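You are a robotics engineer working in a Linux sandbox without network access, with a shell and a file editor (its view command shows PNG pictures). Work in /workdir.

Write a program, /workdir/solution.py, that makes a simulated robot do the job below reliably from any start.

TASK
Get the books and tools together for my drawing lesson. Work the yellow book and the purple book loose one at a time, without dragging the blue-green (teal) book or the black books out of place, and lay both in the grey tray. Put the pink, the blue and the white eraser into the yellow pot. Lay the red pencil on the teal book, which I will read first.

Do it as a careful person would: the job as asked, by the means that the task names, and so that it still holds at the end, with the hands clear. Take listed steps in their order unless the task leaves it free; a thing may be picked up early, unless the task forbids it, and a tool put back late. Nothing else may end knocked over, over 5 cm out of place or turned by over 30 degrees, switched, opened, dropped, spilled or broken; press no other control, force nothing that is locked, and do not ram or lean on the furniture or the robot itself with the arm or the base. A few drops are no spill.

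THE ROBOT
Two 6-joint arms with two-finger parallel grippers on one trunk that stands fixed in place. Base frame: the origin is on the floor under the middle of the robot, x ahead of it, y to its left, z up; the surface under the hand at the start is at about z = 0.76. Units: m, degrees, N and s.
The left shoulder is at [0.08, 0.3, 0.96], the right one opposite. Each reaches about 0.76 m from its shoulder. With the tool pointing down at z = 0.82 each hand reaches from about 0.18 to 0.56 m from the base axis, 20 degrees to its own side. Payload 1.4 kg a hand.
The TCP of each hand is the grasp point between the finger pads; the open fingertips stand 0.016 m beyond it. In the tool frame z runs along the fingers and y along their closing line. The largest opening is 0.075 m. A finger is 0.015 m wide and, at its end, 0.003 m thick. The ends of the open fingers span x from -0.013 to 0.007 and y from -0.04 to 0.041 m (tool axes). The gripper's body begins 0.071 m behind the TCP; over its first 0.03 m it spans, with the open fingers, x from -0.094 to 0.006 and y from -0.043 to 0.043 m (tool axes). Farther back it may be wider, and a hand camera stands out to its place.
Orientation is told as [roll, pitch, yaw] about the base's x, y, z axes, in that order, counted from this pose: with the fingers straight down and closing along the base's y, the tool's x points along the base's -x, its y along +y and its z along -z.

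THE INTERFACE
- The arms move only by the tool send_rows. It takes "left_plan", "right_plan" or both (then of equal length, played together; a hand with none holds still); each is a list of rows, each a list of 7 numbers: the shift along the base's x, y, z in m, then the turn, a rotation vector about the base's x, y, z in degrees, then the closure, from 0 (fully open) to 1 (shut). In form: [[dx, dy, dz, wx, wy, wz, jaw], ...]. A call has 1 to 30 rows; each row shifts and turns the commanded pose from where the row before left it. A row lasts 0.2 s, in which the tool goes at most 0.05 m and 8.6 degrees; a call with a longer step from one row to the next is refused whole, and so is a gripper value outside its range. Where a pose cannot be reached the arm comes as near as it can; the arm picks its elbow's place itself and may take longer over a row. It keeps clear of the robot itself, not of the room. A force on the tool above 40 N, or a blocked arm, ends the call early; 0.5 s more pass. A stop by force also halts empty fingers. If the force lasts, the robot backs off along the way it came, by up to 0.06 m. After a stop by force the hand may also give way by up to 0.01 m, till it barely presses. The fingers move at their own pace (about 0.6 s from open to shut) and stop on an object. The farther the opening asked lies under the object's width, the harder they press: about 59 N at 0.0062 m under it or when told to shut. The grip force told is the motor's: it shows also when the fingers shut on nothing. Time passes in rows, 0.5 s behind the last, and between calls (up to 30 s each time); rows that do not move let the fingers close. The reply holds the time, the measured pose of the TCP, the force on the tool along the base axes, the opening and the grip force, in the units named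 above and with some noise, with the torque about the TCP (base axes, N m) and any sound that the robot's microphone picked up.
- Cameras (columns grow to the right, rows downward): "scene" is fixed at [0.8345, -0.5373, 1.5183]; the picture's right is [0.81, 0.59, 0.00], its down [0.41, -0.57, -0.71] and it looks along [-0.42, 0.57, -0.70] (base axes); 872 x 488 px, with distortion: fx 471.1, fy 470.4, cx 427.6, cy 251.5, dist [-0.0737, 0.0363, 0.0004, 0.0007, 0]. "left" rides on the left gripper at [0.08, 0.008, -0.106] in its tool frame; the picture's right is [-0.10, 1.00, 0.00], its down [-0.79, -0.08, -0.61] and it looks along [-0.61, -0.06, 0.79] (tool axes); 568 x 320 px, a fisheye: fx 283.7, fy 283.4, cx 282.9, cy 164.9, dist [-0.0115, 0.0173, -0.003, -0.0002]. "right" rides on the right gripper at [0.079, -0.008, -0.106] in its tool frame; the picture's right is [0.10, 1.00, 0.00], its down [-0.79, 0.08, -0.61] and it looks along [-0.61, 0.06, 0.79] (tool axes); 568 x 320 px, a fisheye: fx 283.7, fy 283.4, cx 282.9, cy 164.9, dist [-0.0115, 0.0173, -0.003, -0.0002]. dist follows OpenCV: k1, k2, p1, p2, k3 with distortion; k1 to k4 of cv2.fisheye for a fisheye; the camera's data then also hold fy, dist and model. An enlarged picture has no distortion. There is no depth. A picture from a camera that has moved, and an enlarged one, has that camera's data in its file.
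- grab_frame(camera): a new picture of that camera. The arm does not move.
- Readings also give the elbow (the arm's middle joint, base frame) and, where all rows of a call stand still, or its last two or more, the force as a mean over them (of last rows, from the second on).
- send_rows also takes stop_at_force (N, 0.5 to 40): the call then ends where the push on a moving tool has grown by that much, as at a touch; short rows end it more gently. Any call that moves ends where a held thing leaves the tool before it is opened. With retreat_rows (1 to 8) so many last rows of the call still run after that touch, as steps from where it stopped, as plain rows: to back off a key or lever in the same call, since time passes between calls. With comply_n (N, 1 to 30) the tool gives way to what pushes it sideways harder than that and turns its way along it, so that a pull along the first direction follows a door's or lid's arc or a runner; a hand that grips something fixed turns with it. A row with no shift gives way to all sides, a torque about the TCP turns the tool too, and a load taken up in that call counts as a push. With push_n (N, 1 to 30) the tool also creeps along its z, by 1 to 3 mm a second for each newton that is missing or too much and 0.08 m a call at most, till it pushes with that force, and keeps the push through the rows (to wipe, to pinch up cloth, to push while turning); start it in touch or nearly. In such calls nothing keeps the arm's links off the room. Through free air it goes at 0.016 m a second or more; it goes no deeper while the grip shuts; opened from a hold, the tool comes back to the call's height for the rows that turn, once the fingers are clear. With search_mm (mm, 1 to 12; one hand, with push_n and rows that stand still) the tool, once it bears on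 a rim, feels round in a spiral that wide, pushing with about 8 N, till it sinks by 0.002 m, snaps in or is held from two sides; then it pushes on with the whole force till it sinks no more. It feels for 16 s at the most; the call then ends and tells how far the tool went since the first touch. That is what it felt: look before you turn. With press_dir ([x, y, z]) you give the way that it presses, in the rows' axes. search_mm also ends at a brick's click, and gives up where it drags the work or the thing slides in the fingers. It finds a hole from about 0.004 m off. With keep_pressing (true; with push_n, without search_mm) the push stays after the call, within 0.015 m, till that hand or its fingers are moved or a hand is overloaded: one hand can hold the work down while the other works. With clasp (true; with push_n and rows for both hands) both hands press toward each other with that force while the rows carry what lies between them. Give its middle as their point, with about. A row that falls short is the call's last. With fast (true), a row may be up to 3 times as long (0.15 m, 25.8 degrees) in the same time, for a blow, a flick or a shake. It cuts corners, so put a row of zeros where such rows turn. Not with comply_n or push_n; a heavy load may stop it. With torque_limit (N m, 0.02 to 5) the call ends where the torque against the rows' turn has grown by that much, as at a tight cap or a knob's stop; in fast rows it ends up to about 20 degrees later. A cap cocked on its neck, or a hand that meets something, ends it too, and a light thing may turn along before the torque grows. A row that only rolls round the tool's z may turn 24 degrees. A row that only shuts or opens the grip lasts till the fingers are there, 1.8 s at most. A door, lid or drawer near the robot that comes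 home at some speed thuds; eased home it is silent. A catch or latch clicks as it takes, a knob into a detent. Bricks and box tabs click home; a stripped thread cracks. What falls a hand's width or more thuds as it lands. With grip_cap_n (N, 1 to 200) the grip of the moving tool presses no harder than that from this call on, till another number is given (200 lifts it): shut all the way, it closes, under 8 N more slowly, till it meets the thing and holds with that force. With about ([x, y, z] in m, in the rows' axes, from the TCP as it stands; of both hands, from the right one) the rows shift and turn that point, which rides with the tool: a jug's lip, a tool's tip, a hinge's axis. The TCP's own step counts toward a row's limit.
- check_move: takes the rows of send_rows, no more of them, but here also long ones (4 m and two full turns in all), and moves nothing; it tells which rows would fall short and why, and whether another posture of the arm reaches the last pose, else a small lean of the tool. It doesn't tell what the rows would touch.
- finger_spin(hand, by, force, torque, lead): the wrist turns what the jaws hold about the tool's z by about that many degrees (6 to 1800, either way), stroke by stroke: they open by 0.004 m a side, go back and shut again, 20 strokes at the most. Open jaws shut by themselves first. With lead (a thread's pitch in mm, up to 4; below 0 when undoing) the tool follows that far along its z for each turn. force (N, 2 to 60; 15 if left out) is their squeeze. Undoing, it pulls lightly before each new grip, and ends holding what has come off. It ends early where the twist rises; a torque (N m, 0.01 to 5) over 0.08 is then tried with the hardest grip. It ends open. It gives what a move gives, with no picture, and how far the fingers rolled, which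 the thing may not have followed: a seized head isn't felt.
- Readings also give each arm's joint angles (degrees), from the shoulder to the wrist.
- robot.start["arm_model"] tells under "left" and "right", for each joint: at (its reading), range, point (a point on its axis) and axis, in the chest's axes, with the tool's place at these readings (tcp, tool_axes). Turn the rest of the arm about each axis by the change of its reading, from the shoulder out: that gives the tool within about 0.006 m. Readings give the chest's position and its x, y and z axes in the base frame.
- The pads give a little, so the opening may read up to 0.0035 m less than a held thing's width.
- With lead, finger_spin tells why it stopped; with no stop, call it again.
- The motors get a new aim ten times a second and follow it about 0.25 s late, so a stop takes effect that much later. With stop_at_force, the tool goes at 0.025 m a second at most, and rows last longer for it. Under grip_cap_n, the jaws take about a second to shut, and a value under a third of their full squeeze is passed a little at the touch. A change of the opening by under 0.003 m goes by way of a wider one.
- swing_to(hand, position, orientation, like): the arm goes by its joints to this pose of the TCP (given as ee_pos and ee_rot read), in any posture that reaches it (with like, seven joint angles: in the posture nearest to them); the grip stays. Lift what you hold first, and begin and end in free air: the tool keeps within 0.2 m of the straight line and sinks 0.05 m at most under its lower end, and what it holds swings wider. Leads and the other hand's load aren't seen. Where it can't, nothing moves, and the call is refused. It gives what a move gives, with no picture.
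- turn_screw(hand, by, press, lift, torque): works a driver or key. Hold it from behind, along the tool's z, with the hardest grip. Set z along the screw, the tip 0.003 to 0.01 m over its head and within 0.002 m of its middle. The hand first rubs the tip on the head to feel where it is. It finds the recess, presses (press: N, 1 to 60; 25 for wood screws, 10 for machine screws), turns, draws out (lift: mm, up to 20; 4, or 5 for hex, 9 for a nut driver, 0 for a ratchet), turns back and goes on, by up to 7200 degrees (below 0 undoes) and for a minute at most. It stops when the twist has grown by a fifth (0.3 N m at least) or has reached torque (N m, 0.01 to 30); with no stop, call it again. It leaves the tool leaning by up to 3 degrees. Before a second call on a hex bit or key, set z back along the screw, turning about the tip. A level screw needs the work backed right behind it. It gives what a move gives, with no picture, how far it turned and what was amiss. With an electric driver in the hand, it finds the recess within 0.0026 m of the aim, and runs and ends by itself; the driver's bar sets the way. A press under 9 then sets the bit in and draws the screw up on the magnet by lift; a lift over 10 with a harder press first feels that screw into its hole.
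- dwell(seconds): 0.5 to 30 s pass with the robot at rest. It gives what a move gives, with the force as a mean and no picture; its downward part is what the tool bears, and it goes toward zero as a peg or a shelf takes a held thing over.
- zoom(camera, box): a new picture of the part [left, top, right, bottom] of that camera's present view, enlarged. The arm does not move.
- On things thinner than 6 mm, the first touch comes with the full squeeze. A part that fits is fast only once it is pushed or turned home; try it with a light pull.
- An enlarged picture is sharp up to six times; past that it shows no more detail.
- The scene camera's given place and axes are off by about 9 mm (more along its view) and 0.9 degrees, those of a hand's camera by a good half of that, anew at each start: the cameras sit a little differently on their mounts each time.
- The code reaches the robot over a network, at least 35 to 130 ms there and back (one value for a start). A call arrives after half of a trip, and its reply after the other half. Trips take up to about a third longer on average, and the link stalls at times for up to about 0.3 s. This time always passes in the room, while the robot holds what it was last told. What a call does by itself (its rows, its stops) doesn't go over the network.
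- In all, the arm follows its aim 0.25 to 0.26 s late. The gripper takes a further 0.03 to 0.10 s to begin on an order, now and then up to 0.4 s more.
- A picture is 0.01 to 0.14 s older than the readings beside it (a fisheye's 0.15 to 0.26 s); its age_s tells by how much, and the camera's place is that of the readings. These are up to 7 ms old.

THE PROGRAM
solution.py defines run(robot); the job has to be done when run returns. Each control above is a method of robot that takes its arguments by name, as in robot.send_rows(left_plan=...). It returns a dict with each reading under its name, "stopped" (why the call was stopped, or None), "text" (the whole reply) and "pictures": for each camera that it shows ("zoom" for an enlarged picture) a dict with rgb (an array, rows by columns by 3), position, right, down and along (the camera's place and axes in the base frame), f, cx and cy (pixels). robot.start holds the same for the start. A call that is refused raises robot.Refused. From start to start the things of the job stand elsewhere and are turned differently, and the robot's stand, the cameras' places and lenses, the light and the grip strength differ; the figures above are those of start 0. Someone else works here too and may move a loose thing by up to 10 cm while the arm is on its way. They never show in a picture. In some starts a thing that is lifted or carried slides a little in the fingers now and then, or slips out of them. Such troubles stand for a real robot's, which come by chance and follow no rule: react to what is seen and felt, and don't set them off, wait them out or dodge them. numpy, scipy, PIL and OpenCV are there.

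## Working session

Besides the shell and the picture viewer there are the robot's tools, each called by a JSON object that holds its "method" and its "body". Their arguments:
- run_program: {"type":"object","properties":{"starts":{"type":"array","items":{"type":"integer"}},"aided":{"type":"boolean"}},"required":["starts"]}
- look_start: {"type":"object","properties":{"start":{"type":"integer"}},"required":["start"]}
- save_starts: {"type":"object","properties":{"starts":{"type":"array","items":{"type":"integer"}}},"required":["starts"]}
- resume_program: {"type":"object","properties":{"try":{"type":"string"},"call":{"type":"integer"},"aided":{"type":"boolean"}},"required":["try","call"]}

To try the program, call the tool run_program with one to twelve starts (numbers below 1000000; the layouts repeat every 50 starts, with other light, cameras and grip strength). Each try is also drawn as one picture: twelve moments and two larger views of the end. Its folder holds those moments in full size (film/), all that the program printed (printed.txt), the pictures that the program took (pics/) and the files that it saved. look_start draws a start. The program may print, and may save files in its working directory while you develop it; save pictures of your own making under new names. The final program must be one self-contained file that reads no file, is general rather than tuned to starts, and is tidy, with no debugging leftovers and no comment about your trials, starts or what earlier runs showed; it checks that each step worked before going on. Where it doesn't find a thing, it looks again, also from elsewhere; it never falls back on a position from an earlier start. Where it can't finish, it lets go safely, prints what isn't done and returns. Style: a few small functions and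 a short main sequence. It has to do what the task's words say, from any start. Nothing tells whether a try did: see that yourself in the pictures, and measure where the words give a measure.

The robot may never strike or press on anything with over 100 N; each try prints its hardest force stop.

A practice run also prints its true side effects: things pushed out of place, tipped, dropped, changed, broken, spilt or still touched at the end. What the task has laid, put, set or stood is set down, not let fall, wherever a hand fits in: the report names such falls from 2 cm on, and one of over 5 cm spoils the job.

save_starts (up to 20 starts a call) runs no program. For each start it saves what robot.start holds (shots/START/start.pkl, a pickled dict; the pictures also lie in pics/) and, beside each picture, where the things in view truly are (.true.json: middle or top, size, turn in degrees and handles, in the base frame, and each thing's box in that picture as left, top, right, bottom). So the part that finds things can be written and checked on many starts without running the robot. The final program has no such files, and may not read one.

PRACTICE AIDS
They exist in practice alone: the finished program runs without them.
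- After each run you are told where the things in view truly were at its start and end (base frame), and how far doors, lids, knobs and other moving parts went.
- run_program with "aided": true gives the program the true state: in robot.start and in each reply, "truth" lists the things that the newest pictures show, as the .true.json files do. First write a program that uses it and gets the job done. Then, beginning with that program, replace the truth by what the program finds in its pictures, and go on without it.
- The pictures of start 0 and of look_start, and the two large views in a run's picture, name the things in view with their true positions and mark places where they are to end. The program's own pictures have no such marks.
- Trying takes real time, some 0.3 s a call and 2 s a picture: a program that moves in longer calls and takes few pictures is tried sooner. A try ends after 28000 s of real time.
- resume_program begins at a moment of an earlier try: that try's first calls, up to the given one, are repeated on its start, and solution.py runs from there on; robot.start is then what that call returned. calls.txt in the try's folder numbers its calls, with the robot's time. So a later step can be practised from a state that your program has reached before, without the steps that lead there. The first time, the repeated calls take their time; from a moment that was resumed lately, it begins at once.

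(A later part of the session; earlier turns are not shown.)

```bash
cd /workdir && cat solution.py
```

```text
"""Gets a drawing lesson ready: two books into the tray, three erasers into the pot, the red pencil onto the teal book.

The arms first survey the desk with their hand cameras, which also calibrates them. Each step then looks for its
things anew, checks its result by sight or touch, and is tried again if it did not work.
"""
from collections import namedtuple
from contextlib import suppress
from copy import copy
from itertools import combinations, product
from types import SimpleNamespace

import cv2
import numpy as np
from scipy.optimize import approx_fprime

TABLE = 0.76
CLEAR = 0.965  # a height that clears everything on the desk
X, Y, Z = np.eye(3)
DOWN = np.diag([-1.0, 1.0, -1.0])
OPEN = 0.075
TIP = 0.014  # how far the fingertips stand beyond the TCP
APEXES = np.array([[0.0066, y, 0.01] for y in (-0.0388, 0, 0.0388)])  # the tips that the camera sees, open and shut
ERRORS = np.repeat([0.5, 3, 0.004, 0.3, 0.003], 3)  # of arm zeros, wrist zeros, camera's place and turn, tool's place
HOME = np.array([0, 27, 93, 60, 90, 0])
STIFFNESS = np.array([80, 72, 75, 10, 10, 10])  # of the joints' motors, N m per radian
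FLEX = 1.3  # degrees that a joint bends unread under the arm's own weight, per m of lever


class Failed(Exception):
    """A step did not work."""


# ---------------------------------------------------------------- geometry

def turn(axis, degrees):
    return cv2.Rodrigues(axis * np.radians(degrees))[0]


def rotation(start, end):
    """The rotation vector, in degrees, from one set of axes to another."""
    return np.degrees(cv2.Rodrigues(end @ start.T)[0][:, 0])


def unit(v):
    return v / np.linalg.norm(v, axis=-1, keepdims=True)


def wrap(degrees, period=360):
    return (degrees + period / 2) % period - period / 2


def along(heading):
    return turn(Z, heading) @ X


def bearing(v):
    return np.degrees(np.arctan2(v[1], v[0]))


def eased(steps):
    """What follows the first of these steps, smoothed so that it starts and ends softly."""
    padded = np.array([steps[0], *steps, steps[-1], steps[-1]])
    return (padded[:-2] + padded[1:-1] + padded[2:]) / 3


def aim(heading, pitch, roll=0):
    """Tool axes with the fingers pointing along a heading, pitched down and rolled about themselves."""
    return turn(Z, heading) @ turn(Y, pitch - 90) @ turn(Z, roll) @ DOWN


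class Pose(namedtuple("Pose", "position axes opening weight lever", defaults=(None, 0, 0))):
    """A place for the tool, with the opening to take there and a weight that hangs at a lever from it."""

    def moved(self, shift):
        return self._replace(position=self.position + shift)

    def hand(self, width):
        """Points all over the hand, the wrist and the camera."""
        wrist, camera = box((-0.1, 0.03), (-0.04, 0.04), (-0.095, -0.2)), box((0, 0.1), (-0.025, 0.025), (-0.1, -0.15))
        parts = [*hand_parts(width), wrist, camera]
        points = np.vstack([np.linspace(part[:, None], part, 7).reshape(-1, 3) for part in parts])
        return self.position + points @ self.axes.T

    def high(self, clear=CLEAR):
        """This pose, raised till the whole hand is above a height."""
        return self.moved(Z * max(0, clear - self.hand(OPEN)[:, 2].min()))


def box(*spans):
    return np.array(list(product(*spans)))


def hand_parts(width):
    """Corner points, in the tool frame, of the two fingers and of the gripper's body."""
    finger = np.array([[0.007, 0, TIP], [0.007, 0.003, TIP], [-0.007, 0, TIP], [-0.007, 0.003, TIP],
                       [0.008, 0.031, -0.055], [-0.03, 0.031, -0.055], [-0.065, 0.004, -0.055], [0.008, 0.004, -0.07]])
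    finger = finger + Y * width / 2
    half = max(0.046, width / 2 + 0.031)
    return [finger, finger * [1, -1, 1], box((-0.094, 0.008), (-half, half), (-0.055, -0.09))]


class View:
    """A picture and the place it was taken from."""

    def __init__(self, pic):
        self.pic, self.rgb = pic, pic["rgb"]
        self.position = np.array(pic["position"], float)
        self.axes = np.array([pic["right"], pic["down"], pic["along"]], float).T
        self.lens = np.array([[pic["f"], 0, pic["cx"]], [0, pic.get("fy", pic["f"]), pic["cy"]], [0, 0, 1]])
        self.clear = np.ones(self.rgb.shape[:2], np.uint8)

    def pixels(self, points):
        x, y, z = np.moveaxis((points - self.position) @ self.axes, -1, 0)
        r, k = np.hypot(x, y) + 1e-9, self.pic.get("dist", np.zeros(4))
        if self.pic.get("model") == "fisheye":
            a = np.arctan2(r, z)
            a = a * np.polyval([k[3], k[2], k[1], k[0], 1], np.minimum(a * a, 2))
        else:
            a = r / np.maximum(z, 1e-3)
            a = a * np.polyval([k[1], k[0], 1], np.minimum(a * a, 2))
        return np.stack([x * a / r, y * a / r], -1) * self.lens.diagonal()[:2] + self.lens[:2, 2]

    def rays(self, pixels):
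        """Directions, in the camera's axes, through pixels of a hand camera."""
        flat = cv2.fisheye.undistortPoints(np.array(pixels, float)[None], self.lens, np.array(self.pic["dist"]))[0]
        return unit(np.c_[flat, np.ones(len(flat))])

    def hide(self, points, margin=5):
        """Marks the part of the picture that a convex body covers."""
        hull = cv2.convexHull(self.pixels(points).astype(np.int32))
        cv2.fillConvexPoly(self.clear, hull, 0)
        cv2.polylines(self.clear, [hull], True, 0, 2 * margin)


# ---------------------------------------------------------------- arms

class Arm:
    """One arm. Its poses are (position, axes) of the true tool: the readings corrected by the calibration."""

    def __init__(self, robot, name):
        self.robot, self.name, self.reply = robot, name, robot.start
        model, chest = robot.start["arm_model"][name], np.array(robot.start["chest position"])
        self.at, self.range, points, axes = (np.delete(model[k], 2, 0) for k in ("at", "range", "point", "axis"))
        self.points, self.axes = points + chest, unit(axes)
        self.tool = model["tcp"] + chest, np.array(model["tool_axes"]).T
        self.range += [2, -2]
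        self.range[1, 0] = -42  # leaning farther back brings the hand onto the shoulder
        self.range[2, 0] = 36  # a nearly straight elbow gives no sound force reading
        self.zero, self.mount, self.shift = np.zeros(6), np.zeros(6), np.zeros(3)
        self.command, self.opening = self.joints(), OPEN
        self.taken = None  # the small thing that it took last, and the grasp

    def read(self, key):
        return np.array(self.reply[f"{self.name}_{key}"])

    def joints(self):
        return np.delete(self.read("joint angles"), 2)

    def chain(self, q, shift=0):
        """The tool's position and axes, and the joints' points and axes, at these angles."""
        rot, points, axes = np.eye(3), [], []
        for angle, point, axis in zip(q - self.at, self.points, self.axes):
            step = turn(axis, angle)
            points.append(rot @ point + shift)
            axes.append(rot @ axis)
            rot, shift = rot @ step, shift + rot @ (point - step @ point)
        return rot @ self.tool[0] + shift, rot @ self.tool[1], np.array(points), np.array(axes)

    def true_chain(self, q):
        _, _, points, axes = self.chain(q)
        flex = -FLEX * np.cross(axes, points[4] - points)[:, 2] * [0, 1, 1, 0, 0, 0]
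        return self.chain(q + self.zero + flex, self.shift)

    def correct(self, zero, mount, offset):
        """Sets the joints' zeros, the camera's mount and how far off the tool is in the home posture."""
        self.zero, self.mount = zero, mount
        self.shift = self.shift + offset + self.chain(HOME)[0] - self.true_chain(HOME)[0]

    def pose(self):
        return Pose(*self.true_chain(self.joints())[:2])

    def solve(self, pose):
        """Joint readings that come nearest to a pose, and by how much they miss it."""
        q, (low, high) = np.r_[self.axes[0, 2] * bearing(pose.position - self.points[0]), HOME[1:]], self.range.T.copy()
        low[0], high[0] = q[0] - 60, q[0] + 60  # not over its own back
        for _ in range(40):
            p, rot, points, pivots = self.true_chain(q)
            error = np.r_[pose.position - p, 0.1 * np.radians(rotation(rot, pose.axes))]
            slope = np.vstack([np.cross(pivots, p - points).T, 0.1 * pivots.T])
            for _ in range(2):
                step = np.degrees(np.linalg.solve(slope.T @ slope + 1e-4 * np.eye(6), slope.T @ error))
                slope = slope * ~((q <= low) & (step < 0) | (q >= high) & (step > 0))
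            if np.abs(step).max() < 0.02:
                break
            q = np.clip(q + step * min(1, 25 / np.abs(step).max()), low, high)
        return q, np.linalg.norm(error)

    def reaches(self, *poses):
        return all(self.solve(pose)[1] < 0.001 for pose in poses)

    def brace(self, pose):
        """The joint command under which the soft arm sags into the pose with its load."""
        q = self.solve(pose)[0]
        _, _, points, pivots = self.true_chain(q)
        torque = pose.weight * np.cross(pivots, pose.position + pose.lever - points)[:, 2]
        return np.clip(q + np.degrees(torque / STIFFNESS), *self.range.T)

    def steps(self, path):
        """The tool's shift and turn from each set of joint angles to the next."""
        poses = [self.chain(q) for q in path]
        return np.array([np.r_[b[0] - a[0], rotation(a[1], b[1])] for a, b in zip(poses, poses[1:])])

    def plan(self, path, openings):
        closures = np.clip(1 - np.divide(openings, OPEN), 0, 1)
        return {f"{self.name}_plan": np.c_[self.steps([self.command, *path]), closures].tolist()}

    def clears_body(self, *poses):
        path = [*np.linspace(self.command, self.brace(poses[0].high()), 9)[1:], *map(self.brace, poses)]
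        return "robot's body" not in self.robot.check_move(**self.plan(path, [self.opening] * len(path)))["text"]

    def play(self, path, openings, **options):
        self.reply = self.robot.send_rows(**self.plan(path, openings), **options)
        self.command, self.opening = path[-1], openings[-1]
        why = self.reply["stopped"]
        if why or "out of reach" in self.reply["text"]:
            self.stay()
            raise Failed(why or f"the {self.name} arm does not reach")

    def stay(self):
        """Makes the place where the arm has come to rest its command."""
        self.reply = self.robot.dwell(seconds=0.5)
        self.command = self.joints()
        position, orientation = self.read("ee_pos").tolist(), self.read("ee_rot").tolist()
        with suppress(self.robot.Refused):
            self.robot.swing_to(hand=self.name, position=position, orientation=orientation)

    def ramp(self, start, end, step):
        """Joint angles from start to end, with the tool's steps no longer than given."""
        for n in range(1, 200):
            path = np.linspace(start, end, n + 1)
            if np.all(np.linalg.norm(self.steps(path).reshape(-1, 2, 3), axis=2) < [step, 8]):
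                return list(path[1:])

    def go(self, *poses, step=0.04, at_once=False):
        """Moves through these poses, each as nearly as the arm can take it; with at_once, in a single call."""
        path, openings = [self.command], [self.opening]
        for pose in poses:
            ramp = self.ramp(path[-1], self.brace(pose), step)
            opening = openings[-1] if pose.opening is None else pose.opening
            path += ramp
            openings += list(np.linspace(openings[-1], opening, len(ramp) + 1)[1:])
        path, openings = eased(path), eased(openings)
        if at_once and len(path) > 30 and step < 0.045:
            return self.go(*poses, step=step + 0.004, at_once=True)
        for i in range(0, len(path), 30):
            self.play(path[i:i + 30], openings[i:i + 30])

    def settle(self, *poses, step=0.01, within=0.012):
        """Comes to rest at each pose in turn, trimming its aim against the joints' friction. Tells the last trim."""
        trim = np.zeros(3)
        for pose in poses:
            for _ in range(3):
                self.go(pose.moved(trim), step=step)
                error = pose.position - self.pose().position
                if np.linalg.norm(error) < 0.002:
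                    break
                trim = np.clip(trim + 0.8 * error, -0.012, 0.012)
            if np.linalg.norm(error) > within:
                raise Failed(f"something is in the way of the {self.name} hand")
        return trim

    def touch_down(self, near, pose):
        """Goes by way of a near pose down to a pose, in small steps till the fingertips touch. There it eases off."""
        trim = self.settle(near)
        free, height = self.read("contact_force")[2], np.inf
        for depth in np.arange(-0.004, 0.028, 0.004):
            self.go(pose.moved(trim - depth * Z), step=0.008)
            before, height = height, self.pose().position[2] - pose.position[2]
            if height > before - 0.0015 or self.read("contact_force")[2] > free + 4:
                break
        self.go(pose.moved(trim + height * Z))

    def grip(self, opening, force=200):
        """Sets the fingers and tells the opening they come to."""
        self.play([self.command] * 2, [opening] * 2, grip_cap_n=force)
        return self.read("grip_width")

    def holds(self):
        return self.opening == 0 and self.read("grip_width") > 0.003

    def travel(self, pose, clear=CLEAR):
        """Goes to a pose over the top of everything on the desk."""
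        start, end = (self.solve(p.high(clear))[0] for p in (self.pose(), pose))
        way = [Pose(*self.true_chain(q)[:2]).high(clear) for q in [start, *self.ramp(start, end, 0.037)]]
        self.go(*way, pose.high(clear), pose)

    def shoot(self):
        """A picture taken at rest, with the joint angles and the opening."""
        self.reply = self.robot.dwell(seconds=0.5)
        return self.robot.grab_frame(camera=self.name)["pictures"][self.name], self.joints(), self.read("grip_width")

    def camera(self, pic, q, play=0):
        """The hand camera's view, put at its true place."""
        view = View(pic)
        (p0, rot0), (p, rot) = self.chain(q)[:2], self.true_chain(q + play)[:2]
        view.position = p + rot @ (rot0.T @ (view.position - p0) + self.mount[:3])
        view.axes = rot @ turn(self.mount[3:], 1) @ rot0.T @ view.axes
        return view

    def view(self, pic, q, width):
        """The same, with the hand's own parts masked."""
        view, (p, rot) = self.camera(pic, q), self.true_chain(q)[:2]
        for part in hand_parts(width):
            view.hide(p + part @ rot.T)
        return view

    def look(self):
        return self.view(*self.shoot())


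# ---------------------------------------------------------------- calibration

def matched_rays(views):
    """Features seen in two views each: the two views' numbers, and the two rays in the cameras' axes."""
    sift, features, matches = cv2.SIFT_create(contrastThreshold=0.02), [], []
    for view in views:
        points, marks = sift.detectAndCompute(np.sqrt(255 * view.rgb.mean(2)).astype(np.uint8), view.clear)
< truncated lines 328-646 >
...ook.top - Z * THICKNESS / 2 - along(heading) * book.size[side] / 2, heading, book.size[side], skew)


def take_edge(arm, edge, depth, pitch):
    arm.travel(edge.stand_off(0.028, pitch))
    arm.settle(edge.stand_off(0.012, pitch), edge.hold(depth, pitch), step=0.008)
    if not 0.029 < arm.grip(0) < 0.042:
        raise Failed("the fingers did not close on the book")


def slide_book(arm, edge, goal, depth):
    """Lifts the book a little by an edge, moves that edge to the goal and lets go."""
    take_edge(arm, edge, depth, 8)
    arm.go(edge.hold(depth, 8, 4, share=0.45), goal.hold(depth, 8, 4, share=0.45), goal.hold(depth, 8), step=0.01)
    arm.grip(WIDE)
    arm.go(goal.stand_off(0.028, 8), step=0.015)


def draw_by_cover(arm, book, shift):
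    """Moves a book that offers no edge, with the fingertips pressed on its cover."""
    axes = aim(bearing(book.top - arm.points[0]), 50)
    start = Pose(book.top + 0.015 * unit(shift) - TIP * axes[:, 2], axes, 0)
    end = start.moved(shift + 0.03 * unit(shift))
    arm.travel(start.moved(0.03 * Z))
    arm.go(start, step=0.01)
    arm.go(start._replace(weight=-12), end._replace(weight=-12), end, end.moved(0.03 * Z), step=0.02)


def carrier(arms, spine):
    """The right arm takes a book, unless the desk is turned from it. Tells the arm, and the spine with its skew."""
    left, right = arms
    if DESK.heading > 20:
        park(right)
        return left, spine._replace(skew=-30)
    park(left)
    return right, spine._replace(skew=np.clip(20 + DESK.heading - spine.heading, 5, 35))


def work_loose(arms, book, below):
    """Draws the book out over the pile, and turns it if the tray needs that. Tells the arm and edge to carry it by."""
    endwise = abs(wrap(TRAY.yaw - DESK.heading, 180)) < 45
    for _ in range(7):
        arm = arm_for(arms, book.top)
        find(arm, book)
        spine = edge_of(book, 1, 20)
        if book.origin is None:
            book.origin, below.yaw = spine, book.yaw
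            below.top = book.top + OVERHANG * along(spine.heading) - Z * THICKNESS
        if below.distance(book.top - Z) > 0 or spine.middle[2] < max(below.top[2], TABLE + 0.07):
            raise Failed(f"the {book.name} does not lie on the pile")
        pile, frame = book.origin, turn(Z, book.origin.heading)
        inward, leftward, _ = (spine.middle - pile.middle) @ frame
        if inward > 0.004:
            draw_by_cover(arm, book, pile.middle - spine.middle)
            continue
        arm, spine = carrier(arms, spine)
        if endwise and spine.heading < pile.heading - 18 and leftward < -0.008:
            return arm, edge_of(book, 0, 5)
        if inward > -0.02:
            shift = [-0.036, 0, 0] if spine.skew > 0 else [-0.03, 0.04, 0]
            drawn = spine._replace(middle=pile.middle + frame @ shift, heading=pile.heading)
            slide_book(arm, spine, drawn, PINCH)
        elif endwise:
            turned = Edge(pile.middle + frame @ [-0.02, -0.024, 0], pile.heading - 30, pile.span, 30)
            slide_book(arm, spine._replace(skew=30), turned, 0.03)
        else:
            return arm, spine
    raise Failed(f"the {book.name} does not come loose")


def carry_book(arm, *way):
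    """Takes the book along a way in one call, as the soft arm cannot halt with it in the air."""
    for _ in range(2):
        with suppress(Failed):
            return arm.go(*way, step=0.028, at_once=True)
        if not arm.holds():
            raise Failed("the book slipped out of the fingers")
        way = way[np.argmin([np.linalg.norm(pose.position - arm.pose().position) for pose in way]):]
    raise Failed("something is in the way of the book")


def lay_in_tray(arm, edge, floor):
    """Carries the book over, rests its far edge in the tray and lets it down along the lower finger."""
    take_edge(arm, edge, GRASP, 12)
    heading = DESK.heading + wrap(TRAY.yaw - DESK.heading, 90)
    room = 0.4 * (TRAY.top[2] - floor)  # for the hand, behind the tray's near wall
    bed = edge._replace(middle=np.r_[TRAY.top[:2], floor] - (edge.span / 2 - room) * along(heading), heading=heading)
    slope = np.degrees(np.arcsin(0.095 / edge.span))

    def lowered(depth, pitch, height, share, shut=False):
        slope = np.degrees(np.arcsin(height / edge.span))
        gape = np.radians(pitch - slope)
        opening = min(OPEN, (THICKNESS + GRASP * np.sin(gape)) / np.cos(gape))
        pose = bed.hold(depth, pitch, slope, 0 if shut else opening, share)
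        return pose.moved(pose.axes[:, 1] * np.sign(pose.axes[2, 1]) * opening / 2)

    carry_book(arm, edge.hold(GRASP, 12, 6, share=0.25), edge.hold(GRASP, 12, 12, share=0.45),
               edge.hold(GRASP, 12, 12, share=1).moved(0.035 * Z),
               bed.hold(GRASP, 20, share=1).moved(Z * (edge.middle[2] + 0.05 - floor) - 0.035 * along(heading)),
               lowered(GRASP, slope, 0.095, 1, True), lowered(GRASP, slope, 0.095, 0.5, True))
    for stage in LOWERING:
        arm.go(lowered(*stage), step=0.006)
    arm.go(lowered(-0.02, 57, 0.1, 0), step=0.02)


def book_to_tray(arms, book, below, floor):
    """Takes the book off the one below it and lays it in the tray, on a floor at this height."""
    arm = arm_for(arms, TRAY.top)
    find(arm, TRAY)
    if TRAY.distance(book.top - Z) > 0:
        lay_in_tray(*work_loose(arms, book, below), floor)
    elif book.juts_from(TRAY) > 0.01:
        draw_by_cover(arm, book, (TRAY.top - book.top) * [1, 1, 0])
    book.top = np.r_[TRAY.top[:2], floor + THICKNESS]
    find(arm_for(arms, TRAY.top), book)
    if book.juts_from(TRAY) > 0.01:
        raise Failed(f"the {book.name} does not lie within the tray")


# ---------------------------------------------------------------- erasers and pencil

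PADS = np.array([-0.002, 0, 0.01])  # where the fingers hold a small thing
SPARE = 0.018  # how much wider than a small thing the fingers open
GENTLE = 20  # N


class Grasp(namedtuple("Grasp", "spot yaw lean tilt width")):
    """The hand on a thing that lies at a spot. It leans about the line that it closes along, and tilts across that."""

    def pose(self):
        axes = turn(along(self.yaw), self.tilt) @ aim(self.yaw, 90 - self.lean)
        pose = Pose(self.spot - axes @ PADS, axes)
        return pose.moved(Z * (self.spot[2] + 0.002 - pose.hand(self.width)[:, 2].min()))

    def above(self, height=0.06):
        pose = self.pose()
        return pose.moved(height / 2 * (Z - pose.axes[:, 2]))

    def room(self, thing):
        points = self.pose().hand(self.width + SPARE)
        return min((other.distance(points) for other in thing.others(self.spot[2])), default=1)

    def awkwardness(self, thing):
        return abs(self.tilt) + 45 * np.exp(-self.room(thing) / 0.006)


def best_grasp(choices, thing):
    """Of these costs, arms and grasps: the arm and grasp within reach that are cheap, upright and have room."""
    for _, arm, grasp in sorted(choices, key=lambda choice: choice[0] + choice[2].awkwardness(thing)):
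        poses = grasp.above(), grasp.pose()
        if grasp.room(thing) > -0.015 and arm.reaches(*poses) and arm.clears_body(*poses):
            return arm, grasp
    raise Failed(f"there is no room or reach for the {thing.name}")


def ways_to_take(arms, taker, thing):
    """Costs, arms and grasps. Cheapest is the taker's hand square across the thing's width."""
    spot = thing.top - Z * thing.size[2]
    angles = product((0, 18, -18, 90), (0, 180), range(-20, 41, 10), (0, 8, -8, 16, -16))
    for arm, (skew, flip, lean, tilt) in product(arms, angles):
        width = thing.size[int(skew < 90)]
        if skew < 90 or (width < 0.065 and width * abs(tilt) < 0.4):
            cost = 0.3 * abs(lean + 10) + 14 * (skew != 0) + 12 * (skew == 90) + 25 * (arm is not taker)
            yield cost, arm, Grasp(spot, thing.yaw + skew + flip, lean, tilt, width)


def ways_to_shift(arm, thing, grasp):
    """Costs, arms and grasps at free spots between the arms, no nearer to the desk's edge than other things lie."""
    others, inward = thing.others(TABLE), along(DESK.heading)
    nearest = min(grasp.spot @ inward, *(other.top @ inward for other in others))
    spots = [np.array([(nearest + depth - y * inward[1]) / inward[0], y, TABLE])
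             for depth, y in product((0.01, 0.04, 0.07), np.linspace(-0.08, 0.08, 5))]
    for spot, yaw in product(spots, range(0, 360, 30)):
        yield -2000 * min(other.distance(spot) for other in others), arm, grasp._replace(spot=spot, yaw=yaw)


def check_hold(arm, thing, grasp):
    if not thing.size[2] - 0.004 < arm.read("grip_width") < grasp.width + 0.008:
        raise Failed(f"the {thing.name} is not in the fingers")


def pick_up(arm, thing, grasp):
    """Takes the thing, after a last look from just above it."""
    arm.travel(grasp.above()._replace(opening=min(OPEN, grasp.width + SPARE)))
    top, yaw = thing.top, thing.yaw
    found = locate(thing, [arm.look()], top, 0.025)
    if not found or np.linalg.norm(thing.top - top) > 0.008 + thing.size[0] / 8 or abs(wrap(thing.yaw - yaw, 180)) > 15:
        raise Failed(f"the {thing.name} has moved")
    grasp = grasp._replace(spot=grasp.spot + thing.top - top, yaw=grasp.yaw + wrap(thing.yaw - yaw, 180))
    arm.touch_down(grasp.above(0.022), grasp.pose())
    arm.taken = thing, grasp
    arm.grip(0, GENTLE)
    arm.go(grasp.above(), step=0.015)
    check_hold(arm, thing, grasp)


def carry(arm, thing, pose):
    """Takes the thing to a pose, no higher than need be. Should it slip out, it is to be sought under the hand."""
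    others = thing.others(TABLE)
    try:
        arm.travel(pose, max(other.top[2] for other in others) + 0.04)
    finally:
        hand = arm.pose().position
        floor = TEAL.top[2] if TEAL in others and TEAL.distance(hand - Z) < 0 else TABLE
        thing.top = np.r_[hand[:2], floor + thing.size[2]]


def set_down(arm, thing, grasp):
    carry(arm, thing, grasp.above())
    arm.touch_down(grasp.above(0.022), grasp.pose())
    check_hold(arm, thing, grasp)
    arm.grip(min(OPEN, grasp.width + 0.012))
    arm.go(grasp.above(), step=0.012)
    thing.top = grasp.spot + Z * thing.size[2]


def fetch(arms, taker, thing):
    """Gets the thing into the taker's hand, held by its width. If need be, it is first moved to a free spot."""
    for _ in range(3):
        find(taker, thing)
        arm, grasp = best_grasp(ways_to_take(arms, taker, thing), thing)
        if arm is not taker:
            park(taker)
        pick_up(arm, thing, grasp)
        if arm is taker and grasp.width == thing.size[1]:
            return grasp
        set_down(arm, thing, best_grasp(ways_to_shift(arm, thing, grasp), thing)[1])
        if arm is not taker:
            park(arm)
    raise Failed(f"the {thing.name} cannot be taken")


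def over_pot(arm, eraser):
    """Brings the eraser over the pot, and looks at the rim from there. Tells the pose with the eraser in the rim."""
    for _ in range(3):
        top, axes = POT.top, aim(bearing(POT.top - arm.points[0]), 71)
        carry(arm, eraser, Pose(top + 0.045 * Z - axes @ PADS, axes))
        if not locate(POT, [arm.look()], top, 0.03):
            find(arm, POT)
        elif np.linalg.norm(POT.top - top) < 0.012:
            return Pose((POT.top + top) / 2 - axes @ PADS, axes)
    raise Failed("the pot's rim is not to be seen")


def eraser_to_pot(arms, eraser):
    """Dips the eraser into the pot, lower end first and as deep as the fingers go, and lets go of it there."""
    arm = arm_for(arms, POT.top)
    find(arm, POT)
    if POT.distance(eraser.top) < 0 and not look_round(arm, eraser, eraser.top):
        return  # it slipped out over the pot, and lies nowhere round it
    grasp = fetch(arms, arm, eraser)
    rim = over_pot(arm, eraser)
    aside = 0.016 * np.sin(np.radians(19 - grasp.lean)) * along(bearing(rim.axes[:, 2]))
    dip = 0.03 * Z + aside, 0.008 * Z + aside, -0.005 * Z, -0.032 * Z
    arm.settle(*map(rim.moved, dip), step=0.006, within=0.008)
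    view = arm.look()
    if POT.likeness(cv2.getRectSubPix(view.rgb, (15, 15), view.pixels(POT.top - WALL))).mean() < 0:
        raise Failed("the fingers are not in the pot")
    check_hold(arm, eraser, grasp)
    arm.grip(arm.read("grip_width") + 0.006)
    if arm.grip(0, GENTLE) > 0.005:
        raise Failed(f"the {eraser.name} did not go down into the pot")
    arm.go(rim.moved(0.04 * Z), step=0.01)


def pencil_on_book():
    return PENCIL.top[2] > TEAL.top[2] and PENCIL.juts_from(TEAL) < 0.01


def pencil_to_book(arms):
    """Lays the pencil on the middle of the teal book."""
    arm = arm_for(arms, TEAL.top)
    find(arm, TEAL)
    if not pencil_on_book():
        grasp = fetch(arms, arm, PENCIL)
        spot = TEAL.top - 0.015 * along(DESK.heading)
        ways = [(0, arm, grasp._replace(spot=spot, yaw=TEAL.yaw + skew + flip, tilt=tilt))
                for skew, flip, tilt in product((0, 30, -30, 60, -60), (0, 180), range(-40, 41, 8))]
        set_down(arm, PENCIL, best_grasp(ways, PENCIL)[1])
    find(arm, PENCIL)
    if not pencil_on_book():
        raise Failed("the pencil does not lie on the teal book")


# ---------------------------------------------------------------- the job

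def let_go(arm):
    """Frees the hand, setting down what it holds."""
    if arm.holds() and arm.taken:
        set_down(arm, *arm.taken)
    elif arm.holds():
        arm.grip(OPEN)


def withdraw(arm):
    """Backs the hand out of whatever it is at, and takes it out of the way."""
    pose = arm.pose()
    if pose.axes[2, 2] > -0.88:
        arm.go(pose.moved(-0.07 * pose.axes[:, 2]), step=0.015)
    park(arm)


def attempt(arms, step, *details):
    """Tries a step up to seven times. Tells whether it worked."""
    troubles = Failed, arms[0].robot.Refused, cv2.error
    for _ in range(7):
        try:
            if any(arm.holds() for arm in arms):
                raise Failed("a hand is not free")
            step(arms, *details)
            return True
        except troubles as trouble:
            print("Trouble:", trouble)
        for arm, clear_up in product(arms, (let_go, withdraw)):
            with suppress(*troubles):
                clear_up(arm)
    return False


def stand_clear(arms):
    for arm in arms:
        park(arm)


def run(robot):
    arms = Arm(robot, "left"), Arm(robot, "right")
    done = dict.fromkeys([YELLOW, PURPLE, *ERASERS, PENCIL], False)
    if attempt(arms, get_bearings):
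        done[YELLOW] = attempt(arms, book_to_tray, YELLOW, PURPLE, TRAY_FLOOR)
        done[PURPLE] = done[YELLOW] and attempt(arms, book_to_tray, PURPLE, TEAL, TRAY_FLOOR + THICKNESS)
        for eraser in ERASERS:
            done[eraser] = attempt(arms, eraser_to_pot, eraser)
        done[PENCIL] = done[PURPLE] and attempt(arms, pencil_to_book)
    attempt(arms, stand_clear)
    undone = [thing.name for thing in done if not done[thing]]
    print("Not in its place:", ", ".join(undone) or "nothing")
```

View /tmp/end.png

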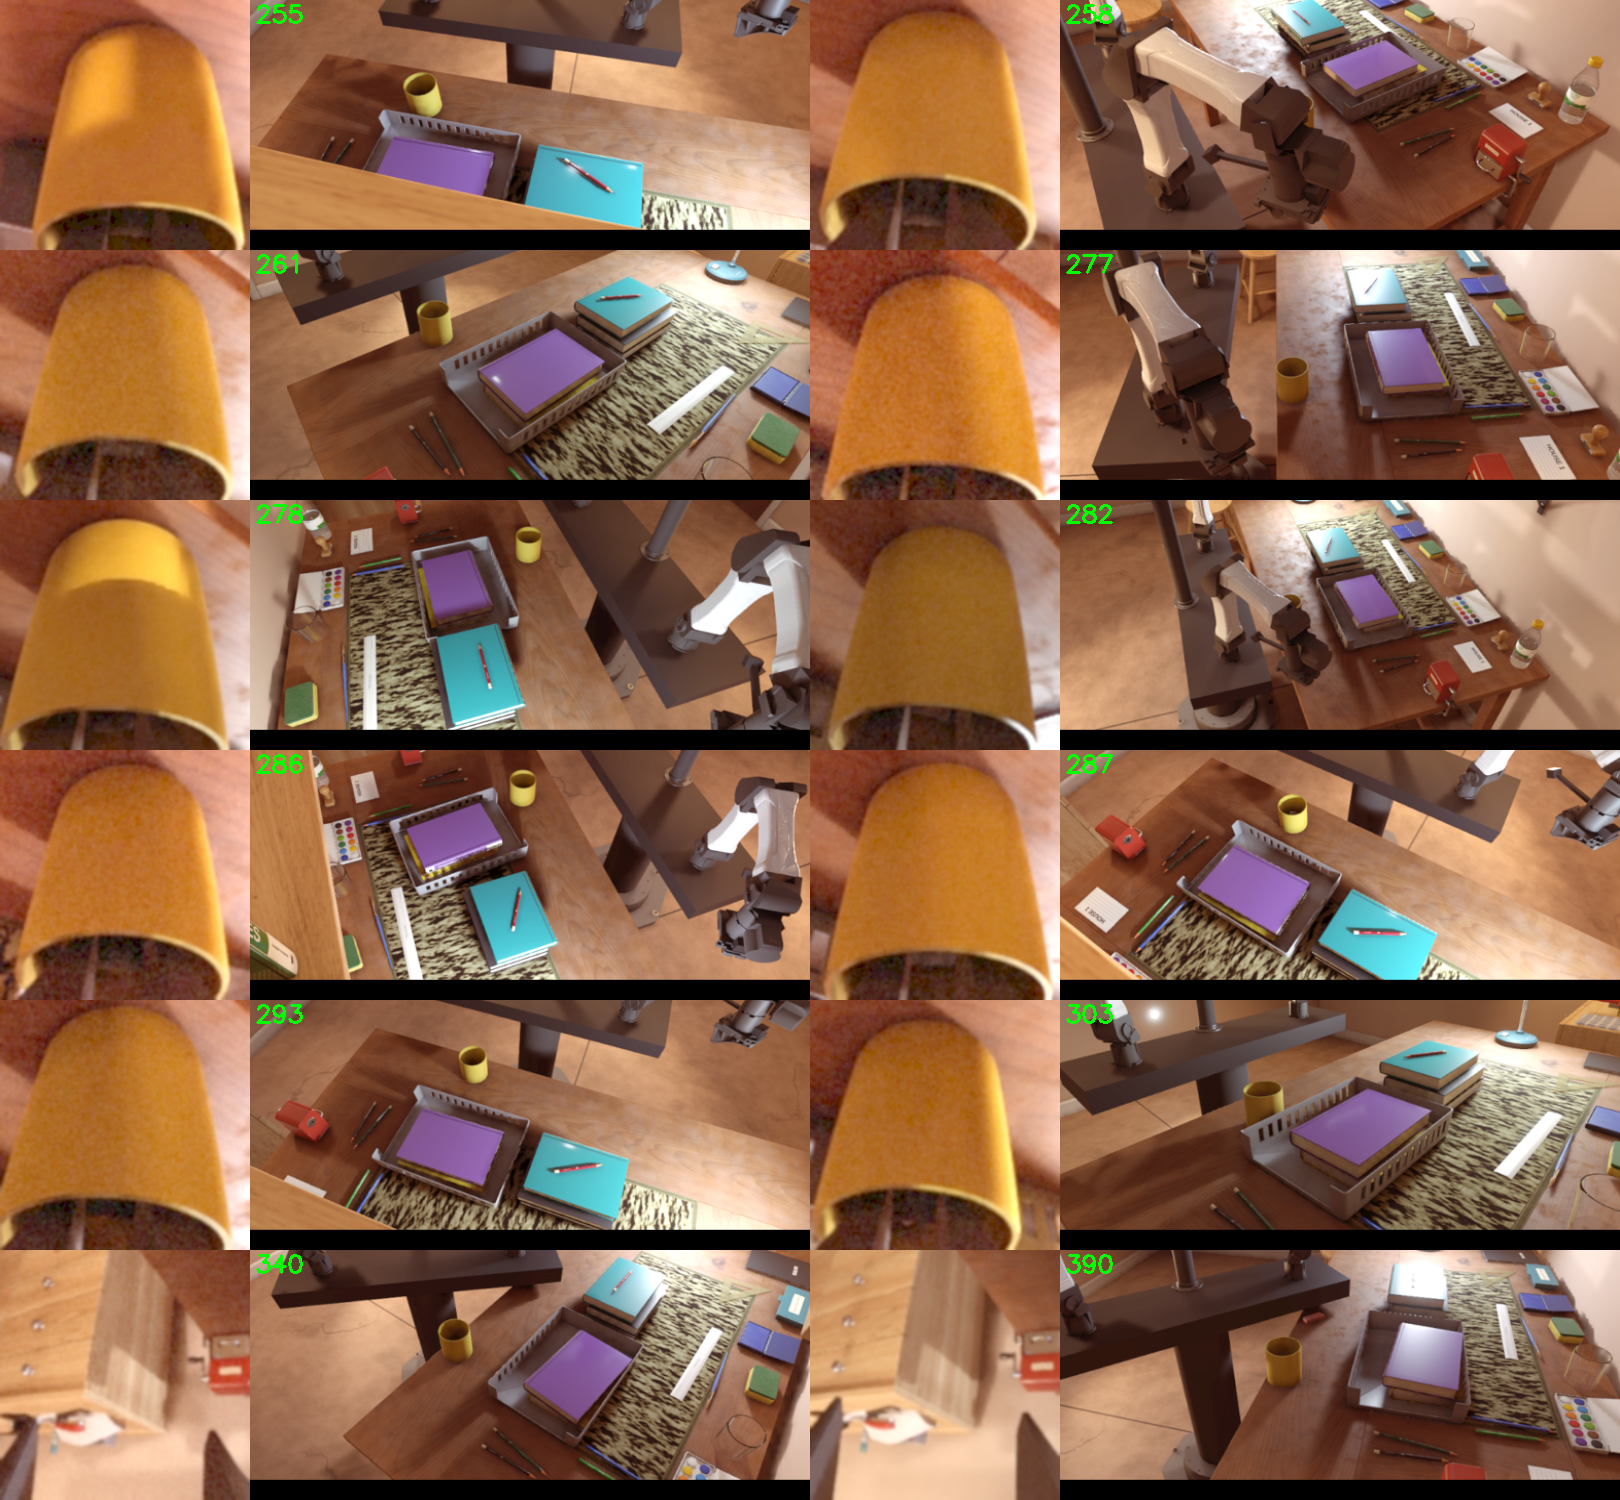

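```bash
cd /workdir && sed -n 322,650p solution.py; ls runs/047_start390; cat runs/047_start390/printed.txt
```

```text
def matched_rays(views):
    """Features seen in two views each: the two views' numbers, and the two rays in the cameras' axes."""
    sift, features, matches = cv2.SIFT_create(contrastThreshold=0.02), [], []
    for view in views:
        points, marks = sift.detectAndCompute(np.sqrt(255 * view.rgb.mean(2)).astype(np.uint8), view.clear)
        features.append((view.rays([p.pt for p in points]), marks))
    for i, j in combinations(range(len(views)), 2):
        pairs = cv2.BFMatcher().knnMatch(features[i][1], features[j][1], k=2)
        pairs = [a for a, b in pairs if a.distance < 0.72 * b.distance]
        if len(pairs) >= 20:
            a, b = features[i][0][[p.queryIdx for p in pairs]], features[j][0][[p.trainIdx for p in pairs]]
            flat = a[:, :2] / a[:, 2:], b[:, :2] / b[:, 2:]
            good = cv2.findEssentialMat(*flat, np.eye(3), cv2.RANSAC, 0.999, 0.004)[1]
            if good is not None and good.sum() >= 15:
                matches += [(i, j, a[k], b[k]) for k in np.flatnonzero(good)]
    if len(matches) < 100:
        raise Failed("the hand camera shows too little to calibrate the arm")
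    return [np.array(column) for column in zip(*matches)]


def fingertips(shut, opened):
    """Pixels of the tips, from left to right, of an open finger, the shut pair and the other open finger."""
    change = np.log((opened.rgb + 15.0) / (shut.rgb + 15.0))[80:190, 150:420]
    change = np.linalg.norm(change - np.median(change, axis=(0, 1)), axis=2)
    count, labels, stats, _ = cv2.connectedComponentsWithStats(cv2.medianBlur((change > 0.45).astype(np.uint8), 3))
    if count < 4:
        raise Failed("the fingertips are not to be seen")
    tips = []
    for label in 1 + np.argsort(-stats[1:, cv2.CC_STAT_AREA])[:3]:
        rows, columns = np.nonzero(labels == label)
        tips.append((150 + columns[rows < rows.min() + 3].mean(), 80 + rows.min()))
    return sorted(tips)


def ray_misfit(views, i, j, a, b):
    """In pixels: how far matched rays pass each other, and how far from the table top they meet."""
    places, axes = np.array([v.position for v in views]), np.array([v.axes for v in views])
    a, b = np.einsum("nij,nj->ni", axes[i], a), np.einsum("nij,nj->ni", axes[j], b)
    base = unit(places[j] - places[i])
    na, nb = np.cross(base, a), np.cross(base, b)
    on_table = places[i] + a * ((TABLE + 0.001 - places[i, 2]) / np.minimum(a[:, 2], -0.05))[:, None]
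    return (283 * (na * b).sum(1) / np.sqrt((na * na + nb * nb).sum(1) + 1e-6),
            200 * (np.cross(unit(on_table - places[j]), b) * unit(na)).sum(1))


def calibrate(arms, shots, tips):
    """Fits the arms' errors so that the views agree with each other, with the table top and with the fingertips."""
    matches = matched_rays([arm.view(*shot) for arm, shot in shots])
    count = len(matches[0])

    def misfit(x):
        fingers = []
        for arm, errors in zip(arms, x[:30].reshape(2, 15) * ERRORS):
            arm.correct(*np.split(errors, [6, 12]))
            (pic, q, _), pixels = tips[arm]
            p, rot = arm.true_chain(q)[:2]
            fingers += list(arm.camera(pic, q).pixels(p + APEXES @ rot.T) - pixels)
        backlash = x[30:].reshape(-1, 3) @ (0.12 * np.eye(6)[[0, 4, 5]])
        views = [arm.camera(pic, q, play) for (arm, (pic, q, _)), play in zip(shots, backlash)]
        return np.concatenate([*ray_misfit(views, *matches), *fingers])

    x = np.zeros(30 + 3 * len(shots))
    for scale in (15, 10, 5, 3, 2, 1, 1, 0.5, 0.5, 0.5):
        error, slope = misfit(x), approx_fprime(x, misfit, 1e-3)
        weight = np.repeat([1, scale < 3, 10], [count, count, 12]) / (scale ** 2 + error ** 2)
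        x -= np.linalg.solve(weight * slope.T @ slope + np.eye(len(x)), weight * slope.T @ error + x)
    if np.median(np.abs(misfit(x)[:count])) > 1:
        raise Failed("the hand cameras' views do not agree")


# ---------------------------------------------------------------- finding things

class Thing:
    """A box or a can. Its colour is given as spans of warmth and of magenta; a match under least is not it."""

    def __init__(self, name, size, warmth, magenta, least, can=False):
        self.name, self.least, self.can = name, least, can
        self.size, self.spans = np.array(size), np.array([warmth, magenta])
        self.top, self.yaw = None, 0  # the middle of its top, and the heading of its length
        self.origin = None  # of a book: its spine as it lay on the pile

    def on_side(self):
        twin = copy(self)
        twin.size = self.size[[0, 2, 1]]
        return twin

    def outline(self, yaw):
        if self.can:
            return np.array([along(a) for a in range(0, 360, 10)]) * self.size[0] / 2
        return (np.array([[1, 1, 0], [1, -1, 0], [-1, -1, 0], [-1, 1, 0]]) * self.size / 2) @ turn(Z, yaw).T

    def corners(self, level=TABLE):
        """Its outline at its top, and again at this level."""
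        rim = self.top + self.outline(self.yaw)
        return np.vstack([rim, rim + Z * (level - self.top[2])])

    def likeness(self, rgb):
        """For each pixel, up to 0.5 where it has the thing's colour and down to -0.5 where not."""
        tint = np.log(blur(rgb, 0.6) + 1) @ [[1, 0.5], [-1, -1.5], [0, 1]]
        return np.clip(np.minimum(tint - self.spans[:, 0], self.spans[:, 1] - tint).min(2) / 0.15, -0.5, 0.5)

    def others(self, floor):
        """The other things that rise above a floor."""
        placed = [other for other in THINGS if other.name != self.name and other.top is not None]
        return [other for other in placed if other.top[2] > floor + 0.001]

    def juts_from(self, other):
        """How far the thing's outline stands out from another's, seen from above."""
        return max(other.distance(corner - Z) for corner in self.corners())

    def distance(self, points):
        """How far the nearest of these points is from the thing, or from whatever bears it."""
        local, half = (np.atleast_2d(points) - self.top) @ turn(Z, self.yaw), self.size / 2
        beside = np.hypot(*local.T[:2]) - half[0] if self.can else (np.abs(local) - half)[:, :2].max(1)
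        return np.maximum(beside, local[:, 2]).min()


YELLOW = Thing("yellow book", (0.236, 0.16, 0.034), (-0.3, 1.2), (-9, -0.35), 0.4)
PURPLE = Thing("purple book", (0.236, 0.16, 0.034), (-0.2, 1.2), (0.25, 9), 0.4)
TEAL = Thing("teal book", (0.22, 0.16, 0.034), (-9, -0.1), (-9, 0.1), 0.4)
TRAY = Thing("tray", (0.345, 0.255, 0.065), (0, 0.85), (-0.1, 0.25), 0.22)
POT = Thing("pot", (0.078, 0.078, 0.1), (-0.2, 1.6), (-9, -0.3), 0.56, can=True)
PINK = Thing("pink eraser", (0.06, 0.023, 0.013), (0.25, 1.4), (0.2, 0.55), 0.5)
BLUE = Thing("blue eraser", (0.032, 0.018, 0.011), (-0.6, 0.45), (0.07, 0.35), 0.5)
WHITE = Thing("white eraser", (0.042, 0.02, 0.012), (-0.1, 0.6), (-0.2, 0.1), 0.5)
PENCIL = Thing("red pencil", (0.095, 0.008, 0.007), (0.35, 9), (0.18, 9), 0.5)  # its red part
ERASERS = PINK, BLUE, WHITE
THINGS = YELLOW, PURPLE, TEAL, TRAY, POT, *ERASERS, PENCIL
WALL = 0.075 * Z  # from the pot's top down to where a slanting look meets its wall
DESK = SimpleNamespace(heading=0)  # from its front edge to its back


def blur(image, sigma):
    return cv2.GaussianBlur(image.astype(np.float32), (0, 0), sigma)


def edges(image, floor):
    """Edge directions as doubled angles, so that an edge counts alike whichever side is brighter."""
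    gx, gy = np.gradient(np.atleast_3d(blur(image, 1)), axis=(0, 1))
    strength = (gx * gx + gy * gy).sum(2, keepdims=True) + floor ** 2
    return np.dstack([(gx * gx - gy * gy).sum(2), (2 * gx * gy).sum(2)]) / strength


def evidence(thing, views, grid):
    """For a level grid of points, as a mean over the views: the edges there, and whether it has the thing's colour."""
    total, weights = 0, 0
    for view in views:
        pixels = view.pixels(grid).astype(np.float32)
        rgb = cv2.remap(blur(view.rgb, 0.8), pixels, None, cv2.INTER_LINEAR)
        ray = view.position - grid
        weight = cv2.erode(cv2.remap(view.clear, pixels, None, cv2.INTER_NEAREST), np.ones((7, 7)))
        weight = (weight * ray[..., 2] ** 2 / np.linalg.norm(ray, axis=2) ** 4)[..., None]
        total += weight * np.dstack([edges(np.log(rgb + 6), 0.05), thing.likeness(rgb)])
        weights += weight
    mean = total / np.maximum(weights, 1.5)  # what is seen only from afar counts for less
    return np.dsplit(mean.astype(np.float32), [2])


def template(thing, yaw, cell, radius):
    """What evidence() gives for the thing, scaled so that a perfect match scores 1."""
    mask = np.zeros((8 * radius + 4,) * 2, np.float32)
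    cv2.fillConvexPoly(mask, np.rint(4 * (thing.outline(yaw)[:, 1::-1] / cell + radius) + 1.5).astype(np.int32), 1)
    mask = cv2.resize(mask, None, fx=0.25, fy=0.25, interpolation=cv2.INTER_AREA)
    rim, border = edges(mask, 1), mask if thing.can else mask - blur(mask, 3)
    return rim / np.linalg.norm(rim, axis=2).sum(), border / border.clip(0).sum()


def match(thing, views, top, reach, coarse=1, near=None, by_colour=0.5):
    """The best score, place and yaw for the thing within reach of a point at the height of its top, and near a yaw."""
    for view, other in product(views, thing.others(top[2] - thing.size[2]) if thing.size[1] < 0.05 else []):
        view.hide(other.corners(top[2]), 0)
    cell = coarse * np.clip(thing.size[1] / 30, 0.002, 0.004)
    step = np.degrees(2 * cell / thing.size[0])
    yaws = [0] if thing.can else np.arange(0, 180, step) if near is None else near + step * np.linspace(-4, 4, 13)
    radius = int(np.hypot(*thing.size[:2]) / 2 / cell) + 7
    steps = np.ceil(np.broadcast_to(reach, 2) / cell).astype(int)
    grid = np.stack(np.meshgrid(*(np.arange(-n, n + 1) for n in steps + radius), 0, indexing="ij"), -1)[:, :, 0]
    axes = cell * turn(Z, DESK.heading).T
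    layers, scores = evidence(thing, views, top + grid @ axes), []
    if thing.can:  # it is dark inside, so its colour is taken from its outer wall
        layers[1] = evidence(thing, views, top + grid @ axes - WALL)[1] + 0.5
    for yaw in yaws:
        pairs = zip(layers, template(thing, yaw - DESK.heading, cell, radius))
        shape, colour = (cv2.matchTemplate(*pair, cv2.TM_CCORR).clip(0) for pair in pairs)
        scores.append(shape ** (1 - by_colour) * colour ** by_colour)
    k, *best = np.unravel_index(np.argmax(scores), np.shape(scores))
    return np.max(scores), top + np.r_[best - steps, 0] @ axes, yaws[k]


def locate(thing, views, top, reach):
    """Searches for the thing, coarsely and then finely. Where it is found, its place is noted."""
    shapes = [thing, thing.on_side()] if thing in ERASERS else [thing]
    matches = [(*match(shape, views, top + Z * (shape.size[2] - thing.size[2]), reach), shape) for shape in shapes]
    score, place, yaw, shape = max(matches, key=lambda m: m[0])
    if thing.can:  # only the edges tell where the rim is
        _, place, yaw = match(shape, views, place, 0.04, 0.5, by_colour=0)
    else:
        _, place, yaw = match(shape, views, place, 0.005 + thing.size[1] / 30, 0.5, yaw)
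    found = score > thing.least * (1 if reach > 0.05 else 0.75)  # a narrow search meets fewer look-alikes
    if found:
        thing.top, thing.yaw = np.r_[place[:2], top[2]], yaw
    return found


# ---------------------------------------------------------------- looking

SURVEY = {  # position, heading, pitch and roll of the tool
    "left": [((0.15, 0.41, 1.1), 50, 62, 0), ((0.25, 0.2, 0.99), 0, 89, 0), ((0.33, 0.08, 1.0), -5, 87, 0),
             ((0.42, 0.05, 1.05), -30, 70, 0), ((0.42, 0.22, 1.13), 0, 62, 0), ((0.45, 0.25, 1.08), 20, 40, -90),
             ((0.48, 0.44, 1.02), 0, 65, -50), ((0.45, 0.35, 1.03), -10, 60, 50), ((0.42, 0.3, 1.08), 0, 42, 0)],
    "right": [((0.25, -0.3, 0.99), 0, 89, 0), ((0.36, -0.32, 1.0), 0, 89, 0), ((0.48, -0.28, 1.0), 15, 75, 50),
              ((0.42, -0.1, 1.03), 5, 77, 0), ((0.48, -0.12, 1.02), 15, 70, -45), ((0.56, -0.08, 0.99), 25, 45, -90),
              ((0.42, 0.12, 1.03), 35, 18, -90), ((0.44, 0.16, 1.06), 35, 33, -90), ((0.46, -0.15, 1.08), 5, 42, 0)]}


def park(arm):
    side = np.sign(arm.points[0, 1])
    arm.travel(Pose(np.array([0.2, 0.52 * side, 0.99]), aim(55 * side, 85)))


def arm_for(arms, place):
    """The arm that is nearer to a place. The other one gets out of its way."""
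    near, far = sorted(arms, key=lambda arm: np.linalg.norm(place - arm.points[0]))
    park(far)
    return near


def survey(arm):
    """Takes pictures all over the arm's side of the desk. The last one has the fingers against the wall."""
    shots = []
    for position, *angles in SURVEY[arm.name]:
        arm.travel(Pose(np.array(position), aim(*angles), 0))
        shots.append(arm.shoot())
    return shots


def get_bearings(arms):
    """Calibrates the arms and notes where the things are."""
    shots, tips = [], {}
    for arm in arms:
        start = arm.pose()
        arm.go(start.moved(0.03 * (Z - X)), start.moved((0.3 - start.position[0]) * X).high())
        shots += [(arm, shot) for shot in survey(arm)]
        arm.grip(OPEN)
        tips[arm] = shots[-1][1], fingertips(arm.view(*shots[-1][1]), arm.look())
        park(arm)
    calibrate(arms, shots, tips)
    views = [arm.view(*shot) for arm, shot in shots]
    for thing in YELLOW, TRAY, POT, *ERASERS, PENCIL:
        _, thing.top, thing.yaw = search_desk(thing, views)
        DESK.heading = wrap(YELLOW.yaw + 90, 180)  # the pile lies square to the desk


def search_desk(thing, views):
    """The best match for the thing all over the desk; for a book, at any height of a pile."""
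    if thing.size[1] < 0.1:
        return match(thing, views, turn(Z, DESK.heading) @ [0.4, -0.1, TABLE + thing.size[2]], (0.22, 0.45))
    heights = TABLE + thing.size[2] * np.arange(1, 2 if thing is TRAY else 7)
    matches = [match(thing, views, np.array([0.5, 0.1, z]), (0.35, 0.55), 1.5) for z in heights]
    return max(matches, key=lambda m: m[0])


def viewpoint(arm, place, width, roll):
    """A pose, as steep as the arm can take, from which the hand camera sees a thing this wide past the fingers."""
    target = np.array([-0.015, 0, 0.2]) + width * np.array([-0.3, 0, 0.19])
    aims = [aim(bearing(place - arm.points[0]) - roll / 4, pitch, roll) for pitch in range(90, 20, -6)]
    poses = [Pose(place - axes @ target, axes, 0).high() for axes in aims]
    return min(poses, key=lambda pose: max(0.001, arm.solve(pose)[1]))


def look_round(arm, thing, place):
    """Looks for the thing round a place, from up to three sides. Tells whether it is there."""
    views = []
    for roll in 0, -60, 50:
        arm.travel(viewpoint(arm, place, thing.size[1], roll))
        views.append(arm.look())
        if len(views) > (thing.size[1] > 0.05) and locate(thing, views, place, 0.12):
            return True
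    return False


def find(arm, thing):
    """Finds the thing anew: first round where it was last, then all over the desk."""
    if not look_round(arm, thing, thing.top):
        _, place, _ = search_desk(thing, [arm.view(*shot) for shot in survey(arm)])
        if not look_round(arm, thing, place):
            raise Failed(f"the {thing.name} is not to be seen")


# ---------------------------------------------------------------- books

BOOK_WEIGHT = 9  # N
THICKNESS = 0.034
OVERHANG = 0.02  # of a book on the pile over the one below it
TRAY_FLOOR = TABLE + 0.004
PINCH, GRASP = 0.016, 0.038  # how deep the fingers go over an edge
WIDE = 0.062  # their opening round an edge
LOWERING = [  # the fingers' depth and pitch, the height of the book's near edge, and the share of its weight in hand
    (GRASP, 42, 0.08, 0.5), (GRASP, 48, 0.065, 0.5), (GRASP, 52, 0.045, 0.5),
    (0.015, 55, 0.026, 0.4), (0, 57, 0.016, 0.2), (-0.02, 57, 0.016, 0)]


class Edge(namedtuple("Edge", "middle heading span skew")):
    """A book's edge: its middle, the heading and span to the opposite edge, and the hand's skew to that heading."""

    def hold(self, depth, pitch, slope=0, opening=None, share=0):
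        """The hand at this edge, with the book raised by it to a slope and a share of its weight in the hand."""
        frame = turn(Z, self.heading) @ turn(Y, pitch)
        axes = frame @ aim(self.skew, 0, -90 * np.sign(self.skew))
        inward = depth * frame[:, 0] - TIP * axes[:, 2]
        edge = self.middle + Z * self.span * np.sin(np.radians(slope))
        lever = (share == 1) * self.span / 2 * frame[:, 0] - inward
        return Pose(edge + inward, axes, opening, share * BOOK_WEIGHT, lever)

    def stand_off(self, gap, pitch):
        """The open hand short of this edge. The left hand stands aside as well, to keep clear of its shoulder."""
        aside = (self.skew < 0) * (gap + 0.02) * along(self.heading + 90)
        return self.hold(-gap, pitch, opening=WIDE).moved(aside)


def edge_of(book, side, skew):
    """The book's long (side 1) or short (side 0) edge that faces the robot or its right side."""
    heading = wrap(book.yaw + 90 * side - 30, 180) + 30
    return Edge(book.top - Z * THICKNESS / 2 - along(heading) * book.size[side] / 2, heading, book.size[side], skew)


def take_edge(arm, edge, depth, pitch):
    arm.travel(edge.stand_off(0.028, pitch))
calls.txt
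film
film.png
pics
printed.txt
solution.py
Trouble: stopped in row 4 (left hand): the force on the tool passed its limit at 40 N (the readings are from after the stop); the commanded pose is now the measured one
Trouble: the yellow book does not lie on the pile
Trouble: the pink eraser is not in the fingers
Trouble: the left arm does not reach
Trouble: the pink eraser has moved
Trouble: the pink eraser is not to be seen
Trouble: the pink eraser is not to be seen
Trouble: the pink eraser is not to be seen
Trouble: the pink eraser is not to be seen
Not in its place: pink eraser
```

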